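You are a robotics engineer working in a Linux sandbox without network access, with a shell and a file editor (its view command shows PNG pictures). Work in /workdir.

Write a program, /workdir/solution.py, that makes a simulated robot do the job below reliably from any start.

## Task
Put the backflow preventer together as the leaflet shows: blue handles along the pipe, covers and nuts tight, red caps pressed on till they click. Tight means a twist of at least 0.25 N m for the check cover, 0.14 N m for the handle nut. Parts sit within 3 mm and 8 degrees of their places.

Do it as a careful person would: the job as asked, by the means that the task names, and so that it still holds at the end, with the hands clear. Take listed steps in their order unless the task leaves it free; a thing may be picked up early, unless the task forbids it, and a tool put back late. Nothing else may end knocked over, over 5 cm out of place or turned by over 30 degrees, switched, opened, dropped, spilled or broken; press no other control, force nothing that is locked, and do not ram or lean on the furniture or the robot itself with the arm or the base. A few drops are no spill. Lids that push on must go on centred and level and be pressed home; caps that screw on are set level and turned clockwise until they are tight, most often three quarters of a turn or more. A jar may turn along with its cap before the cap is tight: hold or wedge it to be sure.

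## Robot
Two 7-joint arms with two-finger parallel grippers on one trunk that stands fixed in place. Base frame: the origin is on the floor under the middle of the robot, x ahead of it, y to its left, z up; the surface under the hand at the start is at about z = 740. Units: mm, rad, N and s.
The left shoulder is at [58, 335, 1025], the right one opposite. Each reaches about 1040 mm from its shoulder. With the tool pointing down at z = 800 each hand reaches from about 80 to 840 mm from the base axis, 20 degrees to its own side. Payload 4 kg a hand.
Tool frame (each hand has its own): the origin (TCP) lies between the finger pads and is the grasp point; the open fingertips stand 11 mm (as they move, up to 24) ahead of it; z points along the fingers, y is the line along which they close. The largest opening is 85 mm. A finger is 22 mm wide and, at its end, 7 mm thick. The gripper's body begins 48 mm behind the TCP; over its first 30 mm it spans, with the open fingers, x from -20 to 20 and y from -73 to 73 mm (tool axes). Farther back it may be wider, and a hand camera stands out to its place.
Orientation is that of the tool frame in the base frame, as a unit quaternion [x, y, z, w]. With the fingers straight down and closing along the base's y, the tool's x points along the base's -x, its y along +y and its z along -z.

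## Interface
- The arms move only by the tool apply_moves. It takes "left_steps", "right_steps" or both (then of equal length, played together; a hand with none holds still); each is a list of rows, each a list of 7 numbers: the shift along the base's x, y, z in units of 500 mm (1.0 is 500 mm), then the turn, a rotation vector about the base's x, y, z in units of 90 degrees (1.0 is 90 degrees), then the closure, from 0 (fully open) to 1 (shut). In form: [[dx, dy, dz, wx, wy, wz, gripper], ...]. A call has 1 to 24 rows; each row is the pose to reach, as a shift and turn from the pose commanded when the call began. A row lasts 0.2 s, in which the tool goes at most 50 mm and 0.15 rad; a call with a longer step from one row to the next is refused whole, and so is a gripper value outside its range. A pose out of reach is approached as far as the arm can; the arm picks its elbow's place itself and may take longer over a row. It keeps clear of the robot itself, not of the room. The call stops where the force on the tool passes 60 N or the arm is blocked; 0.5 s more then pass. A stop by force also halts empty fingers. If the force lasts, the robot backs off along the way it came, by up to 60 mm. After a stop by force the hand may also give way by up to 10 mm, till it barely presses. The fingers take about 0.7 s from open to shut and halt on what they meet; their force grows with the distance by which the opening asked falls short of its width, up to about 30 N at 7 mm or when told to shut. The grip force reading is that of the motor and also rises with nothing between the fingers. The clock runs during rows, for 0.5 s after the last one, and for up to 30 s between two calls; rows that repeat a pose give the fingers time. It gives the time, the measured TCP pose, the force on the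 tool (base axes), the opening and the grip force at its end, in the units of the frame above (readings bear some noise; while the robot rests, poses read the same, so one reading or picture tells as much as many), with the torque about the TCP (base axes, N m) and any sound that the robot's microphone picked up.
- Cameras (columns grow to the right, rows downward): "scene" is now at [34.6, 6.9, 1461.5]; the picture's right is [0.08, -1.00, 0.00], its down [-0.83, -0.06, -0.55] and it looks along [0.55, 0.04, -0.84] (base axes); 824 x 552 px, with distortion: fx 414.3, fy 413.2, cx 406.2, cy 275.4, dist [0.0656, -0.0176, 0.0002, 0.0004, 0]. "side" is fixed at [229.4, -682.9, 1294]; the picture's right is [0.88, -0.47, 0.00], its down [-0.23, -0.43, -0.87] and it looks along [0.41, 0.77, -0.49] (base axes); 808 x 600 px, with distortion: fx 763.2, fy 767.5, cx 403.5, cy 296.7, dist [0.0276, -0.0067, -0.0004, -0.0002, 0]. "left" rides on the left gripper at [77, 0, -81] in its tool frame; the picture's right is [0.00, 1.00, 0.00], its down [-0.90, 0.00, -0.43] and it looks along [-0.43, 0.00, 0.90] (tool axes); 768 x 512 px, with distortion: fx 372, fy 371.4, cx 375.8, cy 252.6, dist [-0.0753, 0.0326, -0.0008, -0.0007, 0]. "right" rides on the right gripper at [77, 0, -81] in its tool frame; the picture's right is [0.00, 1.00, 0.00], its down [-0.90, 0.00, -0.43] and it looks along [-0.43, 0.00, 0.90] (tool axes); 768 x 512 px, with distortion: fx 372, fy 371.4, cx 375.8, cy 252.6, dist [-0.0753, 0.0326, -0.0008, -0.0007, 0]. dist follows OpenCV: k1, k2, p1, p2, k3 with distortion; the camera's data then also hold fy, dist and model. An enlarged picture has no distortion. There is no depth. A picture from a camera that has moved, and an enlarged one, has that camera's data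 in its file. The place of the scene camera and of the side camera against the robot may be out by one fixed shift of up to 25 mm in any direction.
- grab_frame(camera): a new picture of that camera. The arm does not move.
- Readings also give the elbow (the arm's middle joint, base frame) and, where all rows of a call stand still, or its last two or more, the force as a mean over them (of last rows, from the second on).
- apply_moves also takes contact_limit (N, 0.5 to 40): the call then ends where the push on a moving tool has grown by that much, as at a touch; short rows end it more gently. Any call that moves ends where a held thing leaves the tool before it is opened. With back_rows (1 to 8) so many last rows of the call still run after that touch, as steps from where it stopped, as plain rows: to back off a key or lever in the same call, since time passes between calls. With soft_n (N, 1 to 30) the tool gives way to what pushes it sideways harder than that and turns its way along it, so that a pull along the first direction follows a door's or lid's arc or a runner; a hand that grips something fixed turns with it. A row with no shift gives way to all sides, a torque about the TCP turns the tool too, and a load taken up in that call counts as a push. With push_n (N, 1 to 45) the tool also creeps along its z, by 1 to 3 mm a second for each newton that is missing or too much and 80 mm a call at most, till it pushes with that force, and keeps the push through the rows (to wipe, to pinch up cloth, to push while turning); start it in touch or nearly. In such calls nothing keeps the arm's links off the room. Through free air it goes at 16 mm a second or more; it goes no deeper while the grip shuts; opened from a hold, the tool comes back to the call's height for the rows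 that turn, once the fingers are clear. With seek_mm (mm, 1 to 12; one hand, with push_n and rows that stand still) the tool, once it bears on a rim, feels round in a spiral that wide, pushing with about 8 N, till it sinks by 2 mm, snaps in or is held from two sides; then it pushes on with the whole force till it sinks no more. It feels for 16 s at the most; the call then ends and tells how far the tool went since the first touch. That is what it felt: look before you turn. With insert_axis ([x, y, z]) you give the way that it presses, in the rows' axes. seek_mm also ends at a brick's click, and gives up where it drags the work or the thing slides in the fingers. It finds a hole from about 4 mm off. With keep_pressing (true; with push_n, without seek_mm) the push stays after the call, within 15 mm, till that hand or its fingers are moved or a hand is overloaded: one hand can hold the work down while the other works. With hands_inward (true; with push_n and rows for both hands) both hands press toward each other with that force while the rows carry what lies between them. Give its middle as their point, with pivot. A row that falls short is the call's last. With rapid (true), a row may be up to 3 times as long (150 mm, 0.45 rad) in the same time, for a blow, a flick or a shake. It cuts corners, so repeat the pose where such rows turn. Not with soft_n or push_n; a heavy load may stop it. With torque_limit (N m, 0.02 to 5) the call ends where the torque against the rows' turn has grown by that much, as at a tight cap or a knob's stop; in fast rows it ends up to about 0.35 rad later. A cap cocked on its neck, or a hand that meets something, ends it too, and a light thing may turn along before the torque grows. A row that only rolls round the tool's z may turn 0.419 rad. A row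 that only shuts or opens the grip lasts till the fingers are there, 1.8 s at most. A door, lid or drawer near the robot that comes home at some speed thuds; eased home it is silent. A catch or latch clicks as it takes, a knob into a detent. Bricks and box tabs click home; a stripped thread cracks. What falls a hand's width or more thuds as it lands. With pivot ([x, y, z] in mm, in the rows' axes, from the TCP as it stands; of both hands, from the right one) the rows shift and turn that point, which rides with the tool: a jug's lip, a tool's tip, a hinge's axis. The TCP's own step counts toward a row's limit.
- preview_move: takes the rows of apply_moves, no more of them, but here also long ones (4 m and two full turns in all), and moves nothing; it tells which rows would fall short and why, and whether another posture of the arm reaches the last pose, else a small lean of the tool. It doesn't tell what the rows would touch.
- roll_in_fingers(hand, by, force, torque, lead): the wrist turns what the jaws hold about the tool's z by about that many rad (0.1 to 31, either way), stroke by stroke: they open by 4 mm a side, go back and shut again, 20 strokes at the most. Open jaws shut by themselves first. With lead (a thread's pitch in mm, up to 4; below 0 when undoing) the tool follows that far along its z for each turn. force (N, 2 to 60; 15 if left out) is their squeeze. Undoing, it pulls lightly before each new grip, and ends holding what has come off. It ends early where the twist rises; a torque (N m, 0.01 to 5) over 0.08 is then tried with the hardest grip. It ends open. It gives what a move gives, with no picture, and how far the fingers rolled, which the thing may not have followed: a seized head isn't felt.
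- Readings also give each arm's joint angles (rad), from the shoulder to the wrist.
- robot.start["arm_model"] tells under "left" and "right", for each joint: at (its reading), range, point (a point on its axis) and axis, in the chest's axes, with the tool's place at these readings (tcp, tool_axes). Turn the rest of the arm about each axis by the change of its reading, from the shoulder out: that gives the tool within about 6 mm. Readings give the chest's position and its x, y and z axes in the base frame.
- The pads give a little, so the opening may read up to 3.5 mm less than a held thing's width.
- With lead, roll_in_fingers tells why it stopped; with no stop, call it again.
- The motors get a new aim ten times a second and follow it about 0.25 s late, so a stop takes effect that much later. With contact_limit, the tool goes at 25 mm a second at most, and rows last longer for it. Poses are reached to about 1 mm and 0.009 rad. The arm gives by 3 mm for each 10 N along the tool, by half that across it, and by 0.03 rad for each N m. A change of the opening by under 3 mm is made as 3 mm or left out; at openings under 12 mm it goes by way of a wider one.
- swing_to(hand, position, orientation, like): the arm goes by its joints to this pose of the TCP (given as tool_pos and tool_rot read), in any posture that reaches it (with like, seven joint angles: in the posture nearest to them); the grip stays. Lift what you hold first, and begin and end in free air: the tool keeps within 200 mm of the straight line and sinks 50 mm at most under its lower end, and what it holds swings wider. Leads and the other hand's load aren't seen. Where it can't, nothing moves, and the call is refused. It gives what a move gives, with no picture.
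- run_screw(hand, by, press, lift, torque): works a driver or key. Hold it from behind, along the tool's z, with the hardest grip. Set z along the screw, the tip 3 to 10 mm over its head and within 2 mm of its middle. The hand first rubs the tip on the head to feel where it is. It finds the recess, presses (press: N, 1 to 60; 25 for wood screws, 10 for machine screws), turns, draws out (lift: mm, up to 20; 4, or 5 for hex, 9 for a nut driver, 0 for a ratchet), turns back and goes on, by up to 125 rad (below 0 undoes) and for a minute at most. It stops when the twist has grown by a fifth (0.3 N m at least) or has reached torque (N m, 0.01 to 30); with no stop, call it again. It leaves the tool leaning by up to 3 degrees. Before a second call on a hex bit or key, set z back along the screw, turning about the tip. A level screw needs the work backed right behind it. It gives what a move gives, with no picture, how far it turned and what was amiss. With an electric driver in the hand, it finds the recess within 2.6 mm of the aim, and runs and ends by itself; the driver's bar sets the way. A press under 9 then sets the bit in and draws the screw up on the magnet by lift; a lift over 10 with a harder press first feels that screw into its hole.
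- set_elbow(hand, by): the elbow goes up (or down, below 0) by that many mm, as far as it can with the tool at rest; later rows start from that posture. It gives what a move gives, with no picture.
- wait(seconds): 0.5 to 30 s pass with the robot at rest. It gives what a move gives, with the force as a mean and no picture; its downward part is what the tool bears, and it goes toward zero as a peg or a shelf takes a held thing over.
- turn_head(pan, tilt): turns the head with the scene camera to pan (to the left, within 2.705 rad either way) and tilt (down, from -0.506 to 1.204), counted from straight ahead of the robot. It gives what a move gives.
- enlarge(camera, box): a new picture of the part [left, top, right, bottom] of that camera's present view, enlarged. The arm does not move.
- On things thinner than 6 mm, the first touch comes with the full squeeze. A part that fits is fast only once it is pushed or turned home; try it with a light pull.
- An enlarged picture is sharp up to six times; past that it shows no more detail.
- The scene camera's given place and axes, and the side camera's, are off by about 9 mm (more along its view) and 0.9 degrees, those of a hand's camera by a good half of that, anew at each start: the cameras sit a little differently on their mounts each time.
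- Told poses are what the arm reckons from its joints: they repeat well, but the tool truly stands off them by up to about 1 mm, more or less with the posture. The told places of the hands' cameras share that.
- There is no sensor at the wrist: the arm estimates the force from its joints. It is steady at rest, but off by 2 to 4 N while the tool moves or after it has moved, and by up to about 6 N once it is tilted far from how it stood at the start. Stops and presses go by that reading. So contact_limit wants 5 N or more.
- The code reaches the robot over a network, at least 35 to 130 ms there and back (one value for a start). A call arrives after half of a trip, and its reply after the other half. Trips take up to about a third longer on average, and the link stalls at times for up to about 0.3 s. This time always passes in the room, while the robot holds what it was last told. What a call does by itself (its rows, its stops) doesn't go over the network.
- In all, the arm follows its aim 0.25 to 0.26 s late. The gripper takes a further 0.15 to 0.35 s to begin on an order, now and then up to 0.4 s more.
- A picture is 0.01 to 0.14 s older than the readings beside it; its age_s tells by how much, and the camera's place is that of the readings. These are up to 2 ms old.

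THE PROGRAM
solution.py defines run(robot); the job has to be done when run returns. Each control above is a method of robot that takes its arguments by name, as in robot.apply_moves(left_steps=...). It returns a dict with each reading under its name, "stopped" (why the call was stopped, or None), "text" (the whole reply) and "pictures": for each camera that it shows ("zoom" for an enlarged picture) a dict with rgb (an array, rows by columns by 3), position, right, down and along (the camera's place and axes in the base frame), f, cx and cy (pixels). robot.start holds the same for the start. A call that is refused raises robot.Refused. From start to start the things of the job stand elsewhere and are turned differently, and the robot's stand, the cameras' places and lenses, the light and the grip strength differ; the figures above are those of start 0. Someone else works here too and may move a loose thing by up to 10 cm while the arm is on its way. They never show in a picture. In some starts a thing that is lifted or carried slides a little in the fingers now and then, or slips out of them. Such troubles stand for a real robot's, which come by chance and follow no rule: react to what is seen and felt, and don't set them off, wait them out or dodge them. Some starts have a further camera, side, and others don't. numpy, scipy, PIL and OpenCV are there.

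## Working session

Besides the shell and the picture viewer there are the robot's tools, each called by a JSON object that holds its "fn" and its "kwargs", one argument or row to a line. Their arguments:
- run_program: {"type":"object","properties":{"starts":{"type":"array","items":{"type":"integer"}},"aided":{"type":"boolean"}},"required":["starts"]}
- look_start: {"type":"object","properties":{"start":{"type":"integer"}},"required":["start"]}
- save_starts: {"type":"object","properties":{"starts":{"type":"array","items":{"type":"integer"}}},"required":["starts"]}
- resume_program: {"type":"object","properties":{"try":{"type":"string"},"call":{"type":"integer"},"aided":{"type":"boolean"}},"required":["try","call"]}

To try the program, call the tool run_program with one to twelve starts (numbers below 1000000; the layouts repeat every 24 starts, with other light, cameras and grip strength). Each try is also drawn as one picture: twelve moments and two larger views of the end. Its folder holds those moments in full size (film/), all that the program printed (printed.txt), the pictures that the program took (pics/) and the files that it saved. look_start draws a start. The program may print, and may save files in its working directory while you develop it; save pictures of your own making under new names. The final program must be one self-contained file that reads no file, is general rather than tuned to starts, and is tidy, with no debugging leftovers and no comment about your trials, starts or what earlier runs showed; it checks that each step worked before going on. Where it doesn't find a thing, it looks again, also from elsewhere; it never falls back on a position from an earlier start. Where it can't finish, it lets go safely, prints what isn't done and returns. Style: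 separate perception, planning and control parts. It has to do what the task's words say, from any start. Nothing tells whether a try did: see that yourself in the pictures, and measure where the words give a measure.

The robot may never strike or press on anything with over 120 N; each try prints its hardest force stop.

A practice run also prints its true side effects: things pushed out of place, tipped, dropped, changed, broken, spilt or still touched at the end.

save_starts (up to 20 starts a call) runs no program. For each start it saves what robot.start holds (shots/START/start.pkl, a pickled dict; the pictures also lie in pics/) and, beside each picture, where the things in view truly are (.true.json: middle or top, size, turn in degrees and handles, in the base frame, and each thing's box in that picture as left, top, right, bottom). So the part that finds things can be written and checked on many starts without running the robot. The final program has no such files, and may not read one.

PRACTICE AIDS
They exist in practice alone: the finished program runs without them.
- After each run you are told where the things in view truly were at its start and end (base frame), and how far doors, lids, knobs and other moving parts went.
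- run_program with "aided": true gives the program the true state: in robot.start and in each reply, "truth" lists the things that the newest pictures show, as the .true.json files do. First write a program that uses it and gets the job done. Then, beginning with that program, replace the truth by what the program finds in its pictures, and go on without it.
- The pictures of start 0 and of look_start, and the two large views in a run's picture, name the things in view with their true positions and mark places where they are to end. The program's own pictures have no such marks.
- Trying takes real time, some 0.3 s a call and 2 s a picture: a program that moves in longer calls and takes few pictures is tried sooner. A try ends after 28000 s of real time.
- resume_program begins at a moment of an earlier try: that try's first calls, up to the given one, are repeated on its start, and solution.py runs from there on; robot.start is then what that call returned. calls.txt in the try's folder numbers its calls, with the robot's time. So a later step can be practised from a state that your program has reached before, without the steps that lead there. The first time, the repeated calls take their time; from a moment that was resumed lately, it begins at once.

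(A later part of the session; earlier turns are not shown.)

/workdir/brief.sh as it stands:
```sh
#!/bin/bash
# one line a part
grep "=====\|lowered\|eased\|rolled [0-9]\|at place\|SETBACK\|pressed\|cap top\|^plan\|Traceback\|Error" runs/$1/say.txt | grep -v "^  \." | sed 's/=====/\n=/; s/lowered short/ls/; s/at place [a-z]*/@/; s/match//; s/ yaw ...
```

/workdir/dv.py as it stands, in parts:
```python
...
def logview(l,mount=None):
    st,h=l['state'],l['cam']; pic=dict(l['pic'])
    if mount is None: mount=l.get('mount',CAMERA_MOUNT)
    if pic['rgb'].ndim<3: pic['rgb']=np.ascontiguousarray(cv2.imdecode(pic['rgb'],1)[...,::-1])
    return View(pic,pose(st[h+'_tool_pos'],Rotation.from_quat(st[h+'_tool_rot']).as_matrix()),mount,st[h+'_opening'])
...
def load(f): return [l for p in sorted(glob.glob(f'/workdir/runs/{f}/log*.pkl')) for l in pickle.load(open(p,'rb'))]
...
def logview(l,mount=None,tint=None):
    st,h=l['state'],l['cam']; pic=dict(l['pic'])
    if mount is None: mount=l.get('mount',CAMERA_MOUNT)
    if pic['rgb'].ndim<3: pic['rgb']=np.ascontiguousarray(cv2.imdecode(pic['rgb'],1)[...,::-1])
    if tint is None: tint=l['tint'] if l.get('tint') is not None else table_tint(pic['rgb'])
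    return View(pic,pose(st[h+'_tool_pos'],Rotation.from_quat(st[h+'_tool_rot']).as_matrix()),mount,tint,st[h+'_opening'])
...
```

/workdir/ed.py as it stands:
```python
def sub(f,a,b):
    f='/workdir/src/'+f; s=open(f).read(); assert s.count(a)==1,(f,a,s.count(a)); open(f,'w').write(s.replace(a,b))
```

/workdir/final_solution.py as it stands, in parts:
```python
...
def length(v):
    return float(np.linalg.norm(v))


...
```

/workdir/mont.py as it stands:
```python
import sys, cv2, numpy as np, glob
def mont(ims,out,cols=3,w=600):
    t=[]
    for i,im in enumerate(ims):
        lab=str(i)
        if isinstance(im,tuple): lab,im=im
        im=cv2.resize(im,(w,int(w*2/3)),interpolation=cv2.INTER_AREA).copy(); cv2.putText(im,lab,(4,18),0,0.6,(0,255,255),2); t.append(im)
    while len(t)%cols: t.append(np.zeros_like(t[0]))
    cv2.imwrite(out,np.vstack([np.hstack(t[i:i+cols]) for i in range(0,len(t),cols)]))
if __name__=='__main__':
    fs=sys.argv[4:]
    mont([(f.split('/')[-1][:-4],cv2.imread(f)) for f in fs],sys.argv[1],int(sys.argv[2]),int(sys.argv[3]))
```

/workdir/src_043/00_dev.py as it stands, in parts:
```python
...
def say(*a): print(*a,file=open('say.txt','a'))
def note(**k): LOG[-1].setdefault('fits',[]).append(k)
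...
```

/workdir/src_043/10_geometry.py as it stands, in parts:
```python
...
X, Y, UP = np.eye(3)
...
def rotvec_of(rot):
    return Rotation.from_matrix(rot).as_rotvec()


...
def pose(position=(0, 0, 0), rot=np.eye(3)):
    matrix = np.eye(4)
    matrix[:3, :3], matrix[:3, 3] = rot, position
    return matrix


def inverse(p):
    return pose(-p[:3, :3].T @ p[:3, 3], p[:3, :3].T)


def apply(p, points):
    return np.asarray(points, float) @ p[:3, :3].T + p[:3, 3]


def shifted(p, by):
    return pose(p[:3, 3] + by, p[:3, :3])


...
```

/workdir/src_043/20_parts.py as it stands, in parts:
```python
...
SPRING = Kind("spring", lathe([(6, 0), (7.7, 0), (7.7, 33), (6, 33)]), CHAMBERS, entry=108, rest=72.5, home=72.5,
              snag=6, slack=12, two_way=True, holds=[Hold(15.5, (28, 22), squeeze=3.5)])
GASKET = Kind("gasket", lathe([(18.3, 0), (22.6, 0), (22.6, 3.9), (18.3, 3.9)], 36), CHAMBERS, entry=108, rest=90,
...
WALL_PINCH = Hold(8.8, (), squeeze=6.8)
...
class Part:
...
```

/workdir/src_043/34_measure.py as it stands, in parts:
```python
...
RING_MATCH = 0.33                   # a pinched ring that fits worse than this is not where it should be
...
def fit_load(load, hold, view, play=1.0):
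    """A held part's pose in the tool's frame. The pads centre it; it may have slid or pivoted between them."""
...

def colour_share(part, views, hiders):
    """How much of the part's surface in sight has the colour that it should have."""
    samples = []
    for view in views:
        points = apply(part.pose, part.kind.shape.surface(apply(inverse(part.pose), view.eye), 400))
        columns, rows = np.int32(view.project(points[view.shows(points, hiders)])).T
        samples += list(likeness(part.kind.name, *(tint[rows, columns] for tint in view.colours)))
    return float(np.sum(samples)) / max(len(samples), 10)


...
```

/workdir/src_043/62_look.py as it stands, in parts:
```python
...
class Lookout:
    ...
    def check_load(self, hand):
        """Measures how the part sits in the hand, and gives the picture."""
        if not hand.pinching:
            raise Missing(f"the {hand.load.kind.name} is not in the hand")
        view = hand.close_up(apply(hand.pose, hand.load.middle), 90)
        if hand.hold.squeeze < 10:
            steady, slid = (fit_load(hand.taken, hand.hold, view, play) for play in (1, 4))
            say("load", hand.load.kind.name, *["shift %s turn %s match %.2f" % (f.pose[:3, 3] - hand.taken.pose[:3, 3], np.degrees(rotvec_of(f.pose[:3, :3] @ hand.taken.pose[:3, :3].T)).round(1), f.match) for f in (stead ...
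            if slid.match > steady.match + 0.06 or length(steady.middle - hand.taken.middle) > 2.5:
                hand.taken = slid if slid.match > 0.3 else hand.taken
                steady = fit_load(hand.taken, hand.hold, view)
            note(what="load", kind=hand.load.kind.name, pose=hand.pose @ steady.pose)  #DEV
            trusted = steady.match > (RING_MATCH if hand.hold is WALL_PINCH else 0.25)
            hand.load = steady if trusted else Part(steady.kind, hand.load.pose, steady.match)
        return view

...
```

```bash
cd /workdir && for d in runs/0{24,26,31,39,42,43}_*; do ./brief.sh $(basename $d) 420 | grep "^spring" | awk -v d=$(basename $d) '{n=gsub(/ ls /," ls "); if (n>1 || $0 ~ /plan \(-?[3-9]0/ || $0 ~ /SETBACK/) print d, $0}' | sed 's/real [0-9]*//; s/w 15.5 cost [0-9.]* //; s/tilt [0-9.]*//g' | cut -c1-270; done
```

```text
024_start28 spring left (42, 0) [498. 317. 749.] 713.8  plan (70, 28, 2) lean 14 -> (42, 0) cost 33.9 drop 3.3 lean 70 ls 25.60 [-0.43 -0.46] ls 25.44 [ 0.91 -0.4 ] ls 26.23 [0.44 0.4 ] ls 26.66 [ 0.61 -0.06] SETBACK spring Setback the spring does not go in SETBACK spri
024_start31 spring right (-42, 0) [514. -64. 816.] 508.0  SETBACK spring Setback a pose was out of reach 
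024_start31 spring right (-42, 0) [514. -64. 816.] 515.7  SETBACK spring Setback a pose was out of reach 
024_start31 spring right (-42, 0) [514. -64. 816.] 516.6  SETBACK spring Setback a pose was out of reach 
024_start31 spring right (-42, 0) [514. -64. 816.] 517.4  SETBACK spring Setback a pose was out of reach 
024_start31 spring right (-42, 0) [514. -64. 816.] 518.3  SETBACK spring Setback a pose was out of reach 
024_start31 spring right (-42, 0) [514. -64. 816.] 519.2  SETBACK spring Setback a pose was out of reach 
024_start31 spring right (-42, 0) [514. -64. 816.] 520.1  SETBACK spring Setback a pose was out of reach 
024_start31 spring right (-42, 0) [514. -64. 816.] 520.9  SETBACK spring Setback a pose was out of reach 
024_start31 spring right (-42, 0) [514. -64. 816.] 521.8  SETBACK spring Setback a pose was out of reach 
024_start31 spring right (-42, 0) [514. -64. 816.] 522.7  SETBACK spring Setback a pose was out of reach 
024_start31 spring right (-42, 0) [514. -64. 816.] 523.6  SETBACK spring Setback a pose was out of reach 
024_start31 spring right (-42, 0) [514. -64. 816.] 524.4  SETBACK spring Setback a pose was out of reach 
024_start31 spring right (-42, 0) [514. -64. 816.] 525.3  SETBACK spring Setback a pose was out of reach 
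024_start31 spring right (-42, 0) [514. -64. 816.] 526.2  SETBACK spring Setback a pose was out of reach 
024_start31 spring right (-42, 0) [514. -64. 816.] 527.0  SETBACK spring Setback a pose was out of reach 
024_start46 spring left (42, 0) [527. 429. 747.] 636.6  plan (60, 28, 2) lean 23 -> (42, 0) cost 25.3 drop 2.8 lean 60 SETBACK spring Setback the fingers did not close on the spring as planned 
024_start46 spring left (42, 0) [528. 427. 750.] 672.5  plan (-60, 28, 3.5) lean 26 -> (42, 0) cost 26.6 drop 3.6 lean 60 ls 33.21 [ 0.08 -0.61] ls 33.01 [-0.6 0.29] ls 32.53 [ 0.58 -0.35] ls 32.94 [-0.33 -0.42] SETBACK spring Setback the spring does not go in  @ [ 0.72
024_start46 spring left (42, 0) [610. 54. 832.] 756.9  SETBACK spring Missing the spring is not where it was seen 
024_start46 spring left (42, 0) [380. 96. 748.] 802.4  plan (-40, 28, 2) lean 42 -> (42, 0) cost 11.4 drop 0.9 lean 40 ls 0.19 [ 0.9 -0.26]  @ [ 0.29 -0.33 -0.07]  0.46 HOME 
026_start52 spring left (42, 0) [499. 318. 746.] 579.5  plan (-70, 28, 2) lean 21 -> (42, 0) cost 34.0 drop 3.3 lean 70 SETBACK spring Setback stopped in row 10 (left hand): the force on the tool passed its limit at 71 N (the readings are from after the stop); the comma
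026_start52 spring left (42, 0) [498. 317. 746.] 612.4  plan (-70, 22, 2) lean 20 -> (42, 0) cost 41.2 drop 9.3 lean 70 SETBACK spring Unreachable a pose was out of reach 
026_start52 spring left (42, 0) [476. 317. 749.] 672.6  plan (70, 28, 2) lean 20 -> (42, 0) cost 34.0 drop 3.3 lean 70 SETBACK spring Setback the fingers met something beside the spring 
026_start52 spring left (42, 0) [474. 318. 746.] 713.8  plan (70, 28, 2) lean 18 -> (42, 0) cost 34.0 drop 3.3 lean 70 SETBACK spring Unreachable a pose was out of reach 
026_start52 spring left (42, 0) [475. 319. 745.] 775.6  plan (50, 28, 2) lean 39 -> (42, 0) cost 18.7 drop 2.0 lean 50 SETBACK spring Setback the fingers met something beside the spring 
026_start52 spring left (42, 0) [474. 318. 746.] 826.5  plan (-50, 28, 2) lean 40 -> (42, 0) cost 18.0 drop 2.0 lean 50 SETBACK spring Setback the fingers met something beside the spring 
026_start52 spring left (42, 0) [474. 318. 746.] 859.3  plan (70, 28, 2) lean 20 -> (42, 0) cost 34.0 drop 3.3 lean 70 SETBACK spring Setback the fingers met something beside the spring 
026_start52 spring left (42, 0) [474. 318. 746.] 885.4  plan (70, 28, 2) lean 20 -> (42, 0) cost 34.0 drop 3.3 lean 70 SETBACK spring Setback the fingers met something beside the spring 
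026_start52 spring left (42, 0) [474. 318. 746.] 922.6  plan (50, 28, 2) lean 40 -> (42, 0) cost 18.7 drop 2.0 lean 50 SETBACK spring Unreachable a pose was out of reach 
026_start52 spring left (42, 0) [476. 319. 746.] 996.1  plan (-50, 28, 2) lean 40 -> (42, 0) cost 18.0 drop 2.0 lean 50 SETBACK spring Setback the fingers met something beside the spring 
026_start52 spring left (42, 0) [474. 318. 746.] 1046.8  plan (70, 28, 2) lean 20 -> (42, 0) cost 34.0 drop 3.3 lean 70 SETBACK spring Setback the fingers met something beside the spring 
026_start52 spring left (42, 0) [474. 318. 746.] 1079.7  plan (70, 28, 2) lean 20 -> (42, 0) cost 34.0 drop 3.3 lean 70 SETBACK spring Setback the fingers met something beside the spring 
026_start52 spring left (42, 0) [474. 318. 746.] 1106.6  plan (90, 28, 3.5) lean 2 -> [340. 240. 747.7] cost 1.6 drop 0.0 lean 0 SETBACK spring Unreachable a pose was out of reach 
026_start52 spring left (42, 0) [475. 318. 745.] 1171.4  plan (50, 28, 2) lean 40 -> (42, 0) cost 18.7 drop 2.0 lean 50 SETBACK spring Setback the fingers met something beside the spring 
026_start52 spring left (42, 0) [474. 318. 746.] 1222.1  plan (-50, 28, 2) lean 40 -> (42, 0) cost 18.0 drop 2.0 lean 50 SETBACK spring Setback the fingers met something beside the spring 
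026_start52 spring left (42, 0) [474. 318. 746.] 1253.4  plan (-70, 28, 2) lean 20 -> (42, 0) cost 34.1 drop 3.3 lean 70 SETBACK spring Unreachable a pose was out of reach 
026_start62 spring left (42, 0) [516. 228. 751.] 664.4  plan (60, 28, 2) lean 30 -> (42, 0) cost 26.4 drop 2.8 lean 60 SETBACK spring Unreachable a pose was out of reach 
026_start62 spring left (42, 0) [508. 229. 753.] 743.0  plan (60, 28, 2) lean 29 -> (42, 0) cost 26.4 drop 2.8 lean 60 SETBACK spring Setback stopped in row 11 (left hand): the arm was blocked (hand on something outside); the commanded pose is now the measured one 
026_start62 spring left (42, 0) [509. 228. 749.] 785.5  plan (50, 28, 2) lean 40 -> (42, 0) cost 17.9 drop 2.0 lean 50 SETBACK spring Setback stopped in row 11 (left hand): the arm was blocked (hand on something outside); the commanded pose is now the measured one 
026_start62 spring left (42, 0) [504. 231. 749.] 819.9  plan (70, 28, 3.5) lean 20 -> (42, 0) cost 34.7 drop 3.8 lean 70 SETBACK spring Unreachable a pose was out of reach 
026_start62 spring left (42, 0) [492. 233. 747.] 889.0  plan (60, 22, 2) lean 30 -> (42, 0) cost 32.7 drop 8.8 lean 60 SETBACK spring Setback stopped in row 9 (left hand): the force on the tool passed its limit at 62 N (the readings are from after the stop); the command
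026_start62 spring left (42, 0) [492. 232. 749.] 935.5  plan (60, 22, 2) lean 30 -> (42, 0) cost 32.7 drop 8.8 lean 60 SETBACK spring Unreachable a pose was out of reach 
026_start62 spring left (42, 0) [493. 234. 750.] 1003.4  plan (60, 22, 2) lean 29 -> (42, 0) cost 32.7 drop 8.8 lean 60 SETBACK spring Unreachable a pose was out of reach 
026_start62 spring left (42, 0) [493. 232. 747.] 1086.1  plan (60, 28, 2) lean 30 -> (42, 0) cost 25.5 drop 2.8 lean 60 SETBACK spring Setback stopped in row 11 (left hand): the force on the tool passed its limit at 73 N (the readings are from after the stop); the comma
026_start62 spring left (42, 0) [492. 232. 749.] 1133.0  plan (70, 28, 2) lean 24 -> (42, 0) cost 34.9 drop 3.3 lean 70 SETBACK spring Unreachable a pose was out of reach 
026_start62 spring left (42, 0) [490. 234. 746.] 1194.9  plan (-70, 28, 2) lean 25 -> (42, 0) cost 34.1 drop 3.3 lean 70 SETBACK spring Unreachable a pose was out of reach 
026_start62 spring left (42, 0) [490. 233. 750.] 1269.4  plan (-70, 28, 2) lean 24 -> (42, 0) cost 34.1 drop 3.3 lean 70 SETBACK spring Setback stopped in row 11 (left hand): the force on the tool passed its limit at 69 N (the readings are from after the stop); the comm
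026_start62 spring left (42, 0) [489. 233. 749.] 1309.6  plan (50, 28, 2) lean 41 -> (42, 0) cost 18.3 drop 2.0 lean 50 SETBACK spring Setback stopped in row 8 (left hand): the arm was blocked (hand on something outside); the commanded pose is now the measured one 
026_start62 spring left (42, 0) [489. 233. 749.] 1339.4  plan (-70, 28, 2) lean 24 -> (42, 0) cost 34.1 drop 3.3 lean 70 SETBACK spring Setback stopped in row 11 (left hand): the force on the tool passed its limit at 66 N (the readings are from after the stop); the comm
026_start62 spring left (42, 0) [488. 232. 749.] 1373.0  plan (70, 28, 3.5) lean 21 -> (42, 0) cost 35.1 drop 4.3 lean 70 SETBACK spring Unreachable a pose was out of reach 
026_start62 spring left (42, 0) [468. 241. 746.] 1440.7  plan (50, 28, 2) lean 40 -> (42, 0) cost 18.4 drop 2.0 lean 50 SETBACK spring Setback stopped in row 10 (left hand): the arm was blocked (hand on something outside); the commanded pose is now the measured one 
026_start64 spring left (42, 0) [588. 444. 752.] 713.9  plan (60, 28, 2) lean 29 -> (42, 0) cost 25.9 drop 2.8 lean 60 SETBACK spring Setback stopped in row 5 (left hand): the arm was blocked; the commanded pose is now the measured one 
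026_start64 spring left (42, 0) [587. 454. 748.] 755.4  SETBACK spring Setback stopped in row 3 (left hand): the arm was blocked; the commanded pose is now the measured one 
026_start64 spring left (42, 0) [587. 448. 755.] 793.3  plan (70, 22, 2) lean 21 -> (42, 0) cost 41.2 drop 9.3 lean 70 SETBACK spring Unreachable a pose was out of reach 
026_start64 spring left (42, 0) [587. 454. 748.] 830.7  plan (60, 28, 2) lean 29 -> (42, 0) cost 25.9 drop 2.8 lean 60 SETBACK spring Setback stopped in row 4 (left hand): the arm was blocked; the commanded pose is now the measured one 
026_start64 spring left (42, 0) [588. 454. 758.] 888.8  plan (70, 22, 2) lean 20 -> (42, 0) cost 41.2 drop 9.3 lean 70 SETBACK spring Unreachable a pose was out of reach 
026_start64 spring left (42, 0) [587. 454. 748.] 928.1  plan (-50, 22, 2) lean 41 -> (42, 0) cost 25.2 drop 8.0 lean 50 SETBACK spring Unreachable a pose was out of reach 
026_start64 spring left (42, 0) [587. 454. 748.] 954.4  plan (70, 28, 2) lean 20 -> (42, 0) cost 34.0 drop 3.3 lean 70 SETBACK spring Setback the fingers met something beside the spring 
026_start64 spring left (42, 0) [587. 454. 748.] 985.4  plan (-50, 22, 2) lean 40 -> (42, 0) cost 25.2 drop 8.0 lean 50 SETBACK spring Setback the fingers met something beside the spring 
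026_start64 spring left (42, 0) [587. 454. 749.] 1016.0  plan (70, 22, 3.5) lean 20 -> (42, 0) cost 41.9 drop 9.8 lean 70 SETBACK spring Setback the fingers met something beside the spring 
026_start64 spring left (42, 0) [587. 454. 748.] 1041.4  plan (60, 28, 2) lean 30 -> (42, 0) cost 26.0 drop 2.8 lean 60 SETBACK spring Setback stopped in row 4 (left hand): the arm was blocked; the commanded pose is now the measured one 
026_start64 spring left (42, 0) [585. 441. 759.] 1096.6  plan (70, 28, 2) lean 20 -> (42, 0) cost 34.0 drop 3.3 lean 70 SETBACK spring Unreachable a pose was out of reach 
026_start64 spring left (42, 0) [587. 454. 748.] 1141.5  plan (-50, 28, 2) lean 40 -> (42, 0) cost 18.0 drop 2.0 lean 50 SETBACK spring Unreachable a pose was out of reach 
026_start64 spring left (42, 0) [587. 454. 748.] 1167.4  plan (70, 28, 2) lean 24 -> (42, 0) cost 34.0 drop 3.3 lean 70 SETBACK spring Unreachable a pose was out of reach 
026_start64 spring left (42, 0) [588. 449. 748.] 1198.8  plan (70, 28, 2) lean 23 -> (42, 0) cost 34.0 drop 3.3 lean 70 SETBACK spring Unreachable a pose was out of reach  @ [ 0.34 -0.26 1.45]  0.16 no  @ [ 9.33 16.36 3.95]  0.21 no 
031_start70 spring right (42, 0) [ 871. -138. 781.] 589.3  plan (20, 28, 2) lean 30 -> (42, 0) cost 2.5 drop 0.0 lean 20 SETBACK spring Setback the fingers did not close on the spring as planned 
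031_start70 spring right (42, 0) [ 879. -145. 769.] 610.3  SETBACK spring Missing the spring is not where it was seen 
031_start70 spring left (42, 0) [621. 77. 751.] 654.9  SETBACK spring Missing the spring is not where it was seen 
031_start70 spring right (42, 0) [ 721. -387. 756.] 721.5  SETBACK spring Missing the spring is not where it was seen 
031_start70 spring left (42, 0) [732. 379. 752.] 796.7  SETBACK spring Missing the spring is not where it was seen 
031_start70 spring right (42, 0) [879. -4. 766.] 870.3  plan (40, 28, 2) lean 39 -> (42, 0) cost 11.0 drop 0.9 lean 40 SETBACK spring Setback the spring has moved 
031_start70 spring left (42, 0) [881. 5. 787.] 904.5  plan (-70, 28, 2) lean 38 -> (42, 0) cost 34.1 drop 3.3 lean 70 SETBACK spring Setback the fingers did not close on the spring as planned 
031_start70 spring left (42, 0) [883. 19. 789.] 932.0  plan (80, 28, 5) lean 44 -> [460. 160. 747.7] cost 5.1 drop 0.0 lean 10 SETBACK spring Setback the fingers did not close on the spring as planned 
031_start70 spring left (42, 0) [883. 18. 775.] 957.0  plan (30, 28, 3.5) lean 36 -> (42, 0) cost 6.5 drop 0.8 lean 30 SETBACK spring Setback the fingers did not close on the spring as planned 
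031_start70 spring left (42, 0) [887. 27. 777.] 978.0  plan (-50, 28, 2) lean 38 -> (42, 0) cost 18.1 drop 2.0 lean 50 SETBACK spring Setback the spring has moved 
031_start70 spring left (42, 0) [888. 44. 789.] 995.1  plan (30, 28, 2) lean 38 -> (42, 0) cost 5.5 drop 0.0 lean 30 SETBACK spring Setback the fingers did not close on the spring as planned 
031_start70 spring left (42, 0) [888. 40. 786.] 1017.0  plan (-60, 28, 2) lean 39 -> (42, 0) cost 25.7 drop 2.8 lean 60 SETBACK spring Setback the spring has moved 
031_start70 spring left (42, 0) [887. 47. 798.] 1034.6  plan (60, 28, 3.5) lean 45 -> (42, 0) cost 26.4 drop 3.6 lean 60 SETBACK spring Setback the fingers did not close on the spring as planned 
031_start70 spring left (42, 0) [889. 58. 794.] 1061.4  plan (40, 28, 2) lean 38 -> (42, 0) cost 11.3 drop 0.9 lean 40 SETBACK spring Setback the spring has moved 
031_start70 spring left (42, 0) [888. 64. 813.] 1078.7  plan (40, 28, 2) lean 39 -> (42, 0) cost 11.3 drop 0.9 lean 40 SETBACK spring Setback the spring has moved 
031_start76 spring left (42, 0) [499. 317. 746.] 688.6  plan (-70, 28, 2) lean 20 -> (42, 0) cost 34.0 drop 3.3 lean 70 ls 36.55 [0.56 0.88] ls 35.58 [ 0.6 -1.24] ls 35.86 [-0.27 1.1 ] ls 35.90 [ 0.66 -3.03] ls 36.06 [-0.9 2.14] SETBACK spring Setback the spring does no
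031_start76 spring left (42, 0) [412. -25. 747.] 852.6  plan (70, 28, 2) lean 18 -> (42, 0) cost 43.4 drop 3.3 lean 70 ls 0.19 [ 0.94 -0.51]  @ [ 1.04 -0.04 -0.76]  0.60 HOME 
031_start83 spring left (42, 0) [585. 176. 750.] 560.6  plan (-70, 28, 2) lean 20 -> (42, 0) cost 34.1 drop 3.3 lean 70 ls 36.55 [1.06 0.1 ] ls 35.33 [ 0.37 -0.65] ls 16.45 [0.32 1.03] ls 29.83 [-1.2 -2.8] ls 15.81 [2.15 2.51] SETBACK spring Setback the spring does not 
031_start86 spring left (42, 0) [515. 227. 745.] 1340.5  plan (70, 28, 2) lean 19 -> (42, 0) cost 34.0 drop 3.3 lean 70 ls 0.14 [-0.39 0.21]  @ [-0.33 -0.21 -0.94]  0.65 HOME 
031_start88 spring left (42, 0) [588. 452. 754.] 582.0  plan (70, 28, 2) lean 19 -> (42, 0) cost 34.0 drop 3.3 lean 70 SETBACK spring Missing stopped in row 20 (left hand): the held thing left the tool; the commanded pose is now the measured one  @ [-0.15 -1.16 0.55]  0
031_start88 spring left (42, 0) [459. 112. 744.] 699.6  plan (70, 28, 2) lean 18 -> (42, 0) cost 33.9 drop 3.3 lean 70 ls 0.30 [-0.21 0.07]  @ [-0.24 0.55 -0.29]  0.65 HOME 
039_start164 spring left (-42, 0) [470. 486. 756.] 1609.4   ls -0.47 [-0.38 0.2 ]  @ [-0.2 -0.3 -0.11]  0.66 HOME SETBACK spring Missing no spring was found 
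039_start164 spring left (42, 0) [538. 225. 746.] 1685.4  SETBACK spring Setback there is no way to take the spring 
039_start164 spring right (42, 0) [550. 219. 748.] 1716.6  SETBACK spring Missing the spring is not where it was seen 
039_start164 spring left (42, 0) [692. 543. 757.] 1778.2  SETBACK spring Missing the spring is not where it was seen 
039_start164 spring right (42, 0) [237. 157. 778.] 1847.7  SETBACK spring Missing the spring is not where it was seen 
039_start164 spring left (42, 0) [835. 304. 756.] 1923.8  plan (90, 28, 2) lean 15 -> [380. 360. 741.99] cost 79.1 drop 0.0 lean 75 SETBACK spring Setback the fingers did not close on the spring as planned 
039_start164 spring left (42, 0) [838. 304. 745.] 1978.0  SETBACK spring Missing the spring is not where it was seen 
039_start164 spring left (42, 0) [845. 35. 765.] 2031.6  SETBACK spring Missing the spring is not where it was seen 
039_start164 spring left (42, 0) [531. 230. 749.] 2087.6  SETBACK spring Setback there is no way to take the spring 
039_start164 spring right (42, 0) [514. 239. 748.] 2119.6  SETBACK spring Missing the spring is not where it was seen 
039_start164 spring left (42, 0) [535. 227. 749.] 2185.3  SETBACK spring Setback there is no way to take the spring 
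039_start164 spring right (42, 0) [553. 218. 746.] 2220.1  SETBACK spring Missing the spring is not where it was seen 
039_start164 spring left (42, 0) [691. 543. 756.] 2282.0  SETBACK spring Missing the spring is not where it was seen SETBACK spring Missing no spring was found SETBACK spring Missing no spring was found 
042_start180 spring right (42, 0) [ 516. -399. 763.] 839.9  plan (0, 28, 7) lean 0 -> (42, 0) cost 0.4 drop 0.2 lean 0 SETBACK spring Missing stopped in row 9 (right hand): the held thing left the tool; the commanded pose is now the measured one  @ [ 0.49 -0.13 -1.08]  
042_start191 spring left (-42, 0) [578. 559. 761.] 547.8   ls 36.14 [-1.05 0.64] ls 0.10 [ 0.67 -0.44]  @ [ 0.13 -0.19 -1.24]  0.63 HOME 
043_start196 spring left (42, 0) [679. 530. 757.] 688.8  SETBACK spring Missing the spring is not where it was seen 
043_start196 spring left (42, 0) [503. 317. 747.] 752.2  plan (-70, 28, 2) lean 21 -> (42, 0) cost 34.0 drop 3.3 lean 70 ls 34.47 [0.45 0.34] ls 32.26 [ 0.86 -0.52] ls 35.78 [-0.51 1.33] ls 35.80 [ 1.2 -2.9] ls 35.74 [-0.77 2.06] SETBACK spring Setback the spring does n
043_start196 spring left (42, 0) [420. -23. 747.] 890.1  plan (60, 28, 2) lean 29 -> (42, 0) cost 28.9 drop 2.8 lean 60 ls 6.83 [0.63 0.27] ls 6.42 [1.91 0.05] ls 10.35 [-1.36 -0.23] ls 9.62 [ 3.97 -0.09] ls 3.74 [-3.5 -0.99]  @ [-0.04 -0.07 -1.64]  0.00 no  @ [ 0.24 -0
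043_start196 spring left (42, 0) [599. 121. 776.] 1087.7  plan (80, 28, 2) lean 31 -> [340. 80. 741.99] cost 30.0 drop 0.0 lean 65 
043_start204 spring right (42, 0) [ 514. -397. 763.] 554.5   SETBACK spring Missing stopped in row 5 (right hand): the held thing left the tool; the commanded pose is now the measured one  @ [ 0.69 -0.7 -1.32]  0.02 no  @ [-1.57 17.39 7.88]  0.29 no  @ [-0.18 0.3 -0. ] 
043_start204 spring right (42, 0) [ 529. -309. 769.] 671.2   ls 32.67 [ 0.29 -0.11] ls -1.56 [-1.35 0.05]  @ [0.35 0.43 0.43]  0.74 HOME 
```

```bash
cd /workdir && cat dv.py | head -40 && cat > t_sl.py <<'EOF'
from dv import *
for run in ['043_start196','031_start76','031_start83','031_start86','031_start88','043_start204','042_start191','042_start178','043_start198']:
    L=load(run); taken=None; k=0
    for l in L:
        for f in l.get('fits',[]):
            if f.get('kind')!='spring': continue
            if f['what']=='last': P=f['pose']; taken=None; k=0
            if f['what']=='load' and k<3:
                v=logview(l); k+=1
                if taken is None:
                    t=inverse(shifted(v.tool,-25*UP))@P; t[1,3]-=apply(t,SPRING.middle)[1]; taken=Part(SPRING,t)
                out=[]
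                for play in (0.3,0.6,1):
                    g=fit_load(taken,SPRING.holds[0],v,play)
                    out.append('%s t%.1f m%.2f'%((g.pose[:3,3]-taken.pose[:3,3]).round(1),np.degrees(rotvec_of(g.pose[:3,:3]@taken.pose[:3,:3].T))[1],g.match))
                print(run[4:],l['n'],'pitch %.0f'%np.degrees(np.arctan2(taken.pose[0,2],-taken.pose[2,2])),*out,sep=' | ')
EOF
python3 t_sl.py
```

```text
"""development helpers (new core)"""
import pickle, sys, glob, json, time, os
os.environ['OPENBLAS_NUM_THREADS']='1'
import numpy as np, cv2
from mont import mont
for f in sorted(glob.glob('/workdir/src/[1-9]*.py')): exec(compile(open(f).read(),f,'exec'))
np.set_printoptions(precision=2, suppress=True, linewidth=170)
def logview(l,mount=None):
    st,h=l['state'],l['cam']; pic=dict(l['pic'])
    if mount is None: mount=l.get('mount',CAMERA_MOUNT)
    if pic['rgb'].ndim<3: pic['rgb']=np.ascontiguousarray(cv2.imdecode(pic['rgb'],1)[...,::-1])
    return View(pic,pose(st[h+'_tool_pos'],Rotation.from_quat(st[h+'_tool_rot']).as_matrix()),mount,st[h+'_opening'])
def draw(view,items,scale=1,spacing=5,crop=False):
    im=cv2.resize(view.rgb[...,::-1],None,fx=scale,fy=scale,interpolation=cv2.INTER_CUBIC)
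    for k,(shape,T) in enumerate(items):
        e,s=shape.outline(apply(inverse(T),view.pose[:3,3]),spacing/view.focal[0]/scale)
        P=apply(T,shape.on_edges(e,s)[0]); P=P[apply(inverse(view.pose),P)[:,2]>5]
        for u in (view.project(P)+.5)*scale-.5:
            if abs(u).max()<5000: cv2.circle(im,tuple(int(round(v*16)) for v in u),10,[(0,255,0),(255,0,255),(0,255,255),(255,255,0)][k%4],-1,cv2.LINE_AA,4)
    if crop:
        c=view.project(apply(items[0][1],items[0][0].vertices))*scale; lo,hi=c.min(0),c.max(0); m=(lo+hi)/2; r=max((hi-lo)[1],(hi-lo)[0]/1.5)*.58*crop
        im=cv2.warpAffine(im,np.array([[1,0,-m[0]+1.5*r],[0,1,-m[1]+r]])*(150/r),(450,300),flags=cv2.INTER_CUBIC)
    return im
def load(f): return [l for p in sorted(glob.glob(f'/workdir/runs/{f}/log*.pkl')) for l in pickle.load(open(p,'rb'))]
_tint={}
def logview(l,mount=None,tint=None):
    st,h=l['state'],l['cam']; pic=dict(l['pic'])
    if mount is None: mount=l.get('mount',CAMERA_MOUNT)
    if pic['rgb'].ndim<3: pic['rgb']=np.ascontiguousarray(cv2.imdecode(pic['rgb'],1)[...,::-1])
    if tint is None: tint=l['tint'] if l.get('tint') is not None else table_tint(pic['rgb'])
    return View(pic,pose(st[h+'_tool_pos'],Rotation.from_quat(st[h+'_tool_rot']).as_matrix()),mount,tint,st[h+'_opening'])
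KINDS={k.name:k for k in LEAFLET}
def mapim(m,lo=0,hi=1): return cv2.cvtColor(np.uint8(255*rise(np.float32(m),lo,hi))[::-1,::-1],cv2.COLOR_GRAY2BGR)
start196 | 375 | pitch 0 | [ 0.1  0.1 -0.4] t0.2 m0.72 | [ 0.3  0.2 -0.4] t0.6 m0.72 | [ 0.3  0.1 -0.5] t0.6 m0.72
start196 | 379 | pitch 0 | [ 0.  -0.1 -0.7] t0.1 m0.62 | [-0.1 -0.  -0.5] t0.2 m0.62 | [ 0.1 -0.1 -0.8] t0.2 m0.62
start196 | 436 | pitch -70 | [0.2 0.4 0.2] t-0.2 m0.48 | [-0.1  0.3  0.6] t-0.9 m0.49 | [-0.5  0.4  1.7] t-2.0 m0.52
start196 | 443 | pitch -70 | [2.9 0.1 0.8] t0.1 m0.71 | [2.7 0.1 1.1] t0.2 m0.71 | [ 3.1 -0.2  0.4] t0.8 m0.70
start196 | 446 | pitch -70 | [2.8 0.3 1. ] t0.1 m0.70 | [3.2 0.2 1. ] t0.7 m0.71 | [3.6 0.2 0.5] t1.5 m0.73
start196 | 515 | pitch 60 | [ 0.1  0.4 -0. ] t-0.0 m0.41 | [ 0.2  0.4 -0.3] t-0.1 m0.41 | [ 0.1  0.4 -0.4] t-0.1 m0.41
start196 | 520 | pitch 60 | [ 0.2  0.9 -0.5] t-0.4 m0.41 | [-0.4  0.9 -1.1] t-1.5 m0.45 | [-1.   0.8 -0.5] t-2.3 m0.47
start196 | 523 | pitch 60 | [ 0.4  0.7 -0.5] t-0.2 m0.23 | [-0.6  0.8 -0.7] t-1.6 m0.29 | [-0.6  0.8 -0.9] t-2.4 m0.31
start196 | 620 | pitch 80 | [-0.6  1.   0.2] t0.2 m0.55 | [-0.3  1.   0. ] t0.7 m0.54 | [-0.1  1.  -0.2] t0.8 m0.54
start196 | 639 | pitch 0 | [ 0.2  0.1 -0.1] t0.5 m0.58 | [ 0.5  0.  -0.1] t1.1 m0.60 | [ 0.7  0.  -0.1] t1.4 m0.61
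start196 | 643 | pitch 0 | [ 0.2 -0.  -0. ] t0.5 m0.43 | [ 0.5 -0.  -0.1] t1.2 m0.45 | [ 0.8  0.  -0.3] t1.6 m0.46
start88 | 314 | pitch 0 | [-0.   0.1 -0.4] t0.3 m0.60 | [ 0.3  0.1 -0.7] t0.5 m0.60 | [ 0.3  0.1 -0.6] t0.6 m0.60
start88 | 318 | pitch 0 | [ 0.2  0.1 -0.9] t0.3 m0.51 | [ 0.2  0.  -0.9] t0.5 m0.51 | [ 0.2  0.  -0.8] t0.7 m0.51
start88 | 341 | pitch 70 | [-0.3  0.8 -0. ] t-0.1 m0.35 | [ 0.1  0.8 -0.4] t0.1 m0.36 | [ 0.4  0.7 -0.9] t-0.1 m0.36
start88 | 390 | pitch 70 | [ 0.9 -0.1 -0.2] t0.0 m0.46 | [ 0.7 -0.1  0.1] t0.1 m0.46 | [0.3 0.  0.6] t0.1 m0.46
start88 | 395 | pitch 70 | [ 1.1  0.  -0.5] t-0.5 m0.62 | [ 0.9  0.  -0.6] t-1.6 m0.69 | [ 0.4  0.  -0.2] t-2.1 m0.72
start204 | 311 | pitch -0 | [ 0.3  0.2 -0.8] t0.4 m0.64 | [ 0.6  0.1 -1.1] t0.7 m0.65 | [ 0.9  0.2 -1.5] t0.6 m0.66
start204 | 315 | pitch -0 | [ 0.2  0.4 -0.9] t0.4 m0.51 | [ 0.2  0.4 -0.8] t0.6 m0.51 | [ 0.4  0.3 -0.9] t1.0 m0.52
start204 | 334 | pitch 0 | [-0.3 -0.2 -0. ] t-0.1 m0.51 | [-0.7 -0.2  0.5] t-0.3 m0.53 | [-0.8 -0.2  0.6] t-0.3 m0.53
start204 | 389 | pitch 0 | [-0.3 -0.3 -0.1] t-0.1 m0.39 | [-0.9 -0.2  0.6] t-0.3 m0.41 | [-1.9 -0.3  1.3] t-0.6 m0.45
start204 | 393 | pitch 0 | [-0.  -0.3  0. ] t0.2 m0.54 | [ 0.  -0.2 -0.1] t0.7 m0.55 | [-0.9 -0.3  0.2] t-0.7 m0.55
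start204 | 398 | pitch 0 | [-0.1 -0.1 -0.1] t0.3 m0.54 | [-0.3 -0.1  0.4] t0.4 m0.55 | [-0.5 -0.1  0.6] t0.4 m0.55
start191 | 341 | pitch -0 | [-0.4 -0.1 -2.1] t-0.5 m0.46 | [-0.8 -0.1 -1.6] t-0.7 m0.47 | [-1.1 -0.2 -2.7] t0.5 m0.54
start191 | 345 | pitch -0 | [ 0.1 -0.1  0.9] t0.2 m0.52 | [ 0.1 -0.1  1. ] t0.5 m0.52 | [ 0.2 -0.1  1. ] t0.7 m0.52
start191 | 350 | pitch -0 | [-0.4 -0.   0.6] t-0.7 m0.49 | [-0.9  0.   0.9] t-1.3 m0.53 | [-1.2 -0.   0.9] t-2.1 m0.55
start191 | 372 | pitch 0 | [-0.1  0.1 -2.2] t-0.1 m0.40 | [-0.4  0.2 -1.7] t0.0 m0.40 | [-0.3  0.1 -1.8] t-0.0 m0.40
start191 | 376 | pitch 0 | [ 0.1 -0.1 -1.7] t0.1 m0.48 | [ 0.2 -0.  -1.7] t0.4 m0.48 | [ 0.8 -0.  -1.3] t2.2 m0.51
start178 | 331 | pitch 0 | [ 0.2 -0.  -0.3] t0.4 m0.62 | [ 0.2 -0.1 -0.3] t0.4 m0.62 | [ 0.3 -0.1 -0.3] t0.6 m0.62
start178 | 335 | pitch 0 | [ 0.   0.1 -0.4] t0.2 m0.34 | [ 0.5  0.2 -0.4] t1.0 m0.36 | [ 1.  -0.  -0.5] t1.8 m0.37
start178 | 354 | pitch 10 | [ 0.4  0.1 -2.9] t0.3 m0.29 | [-0.2  0.2 -2.1] t0.7 m0.31 | [-0.1  0.1 -2.5] t1.5 m0.34
start178 | 358 | pitch 10 | [ 0.   0.3 -1.2] t0.1 m0.45 | [-0.2  0.3 -1. ] t0.2 m0.45 | [-0.2  0.3 -0.7] t0.6 m0.45
start178 | 361 | pitch 10 | [ 0.4 -0.1 -1.3] t0.5 m0.45 | [ 0.4 -0.1 -0.9] t1.0 m0.48 | [ 0.4 -0.1 -0.8] t1.4 m0.49
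start198 | 377 | pitch 0 | [-0.   0.1 -0. ] t-0.1 m0.64 | [ 0.5  0.2 -0.7] t-0.2 m0.65 | [ 0.7  0.1 -1.1] t-0.2 m0.66
start198 | 381 | pitch 0 | [-0.   0.  -0.2] t-0.1 m0.46 | [-0.3  0.  -0.1] t-0.5 m0.47 | [-0.1  0.  -0.3] t-0.5 m0.47
start198 | 400 | pitch 0 | [-0.3  0.7 -0.3] t-0.2 m0.35 | [-0.7  0.7  0.2] t-0.2 m0.37 | [-0.8  0.6  0.4] t-0.2 m0.36
start198 | 404 | pitch 0 | [ 0.2  0.1 -0.4] t0.5 m0.40 | [ 0.4  0.1 -0.5] t0.8 m0.41 | [ 0.4  0.1 -0.3] t1.4 m0.43
```

```bash
cd /workdir && python3 - <<'EOF'
from ed import sub
s=open('src/62_look.py').read()
a=s.index('            steady, slid = (fit_load(hand.taken')
b=s.index('            note(what="load"')
s=s[:a]+'''            hand.taken, found = follow_load(hand.taken, hand.hold, view)
            say("load", hand.load.kind.name, "shift %s turn %s match %.2f" % (found.pose[:3, 3] - hand.load.pose[:3, 3], np.degrees(rotvec_of(found.pose[:3, :3] @ hand.load.pose[:3, :3].T)).round(1), found.match))  #DEV
'''+s[b:]
open('src/62_look.py','w').write(s)
sub('62_look.py','pose=hand.pose @ steady.pose)  #DEV','pose=hand.pose @ found.pose)  #DEV')
sub('62_look.py','''            trusted = steady.match > (RING_MATCH if hand.hold is WALL_PINCH else 0.25)
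            hand.load = steady if trusted else Part(steady.kind, hand.load.pose, steady.match)
''','''            trusted = found.match > (RING_MATCH if hand.hold is WALL_PINCH else 0.25)
            hand.load = found if trusted else Part(found.kind, hand.load.pose, found.match)
''')
sub('34_measure.py','''def colour_share(part''','''def follow_load(taken, hold, view):
    """A held part as it was taken or has since slid to, and its best fit near that.
    A spring is not followed far, since its coils fit a single view in more than one way."""
    if taken.kind is SPRING:
        return taken, fit_load(taken, hold, view, 0.5)
    steady, slid = (fit_load(taken, hold, view, play) for play in (1, 4))
    if slid.match > 0.3 and (slid.match > steady.match + 0.06 or length(steady.middle - taken.middle) > 2.5):
        return slid, fit_load(slid, hold, view)
    return taken, steady


def colour_share(part''')
sub('20_parts.py','snag=6, slack=12, two_way=True','snag=8, slack=12, two_way=True')
EOF
python3 final.py && grep -n -A14 "def check_load" final_solution.py && ./mk.sh devrun.py
```

```text
2345 lines
1845:    def check_load(self, hand):
1846-        """Measures how the part sits in the hand, and gives the picture."""
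1847-        if not hand.pinching:
1848-            raise Missing(f"the {hand.load.kind.name} is not in the hand")
1849-        view = hand.close_up(apply(hand.pose, hand.load.middle), 90)
1850-        if hand.hold.squeeze < 10:
1851-            hand.taken, found = follow_load(hand.taken, hand.hold, view)
1852-            trusted = found.match > (RING_MATCH if hand.hold is WALL_PINCH else 0.25)
1853-            hand.load = found if trusted else Part(found.kind, hand.load.pose, found.match)
1854-        return view
1855-
1856-    def check_body(self, hand, views=()):
1857-        """Measures where the body stands, from a new wide view and any others from the same place.
1858-        Where the camera has only a glimpse of it, a poor fit tells nothing."""
1859-        scene, wide = self.scene, hand.picture()
```

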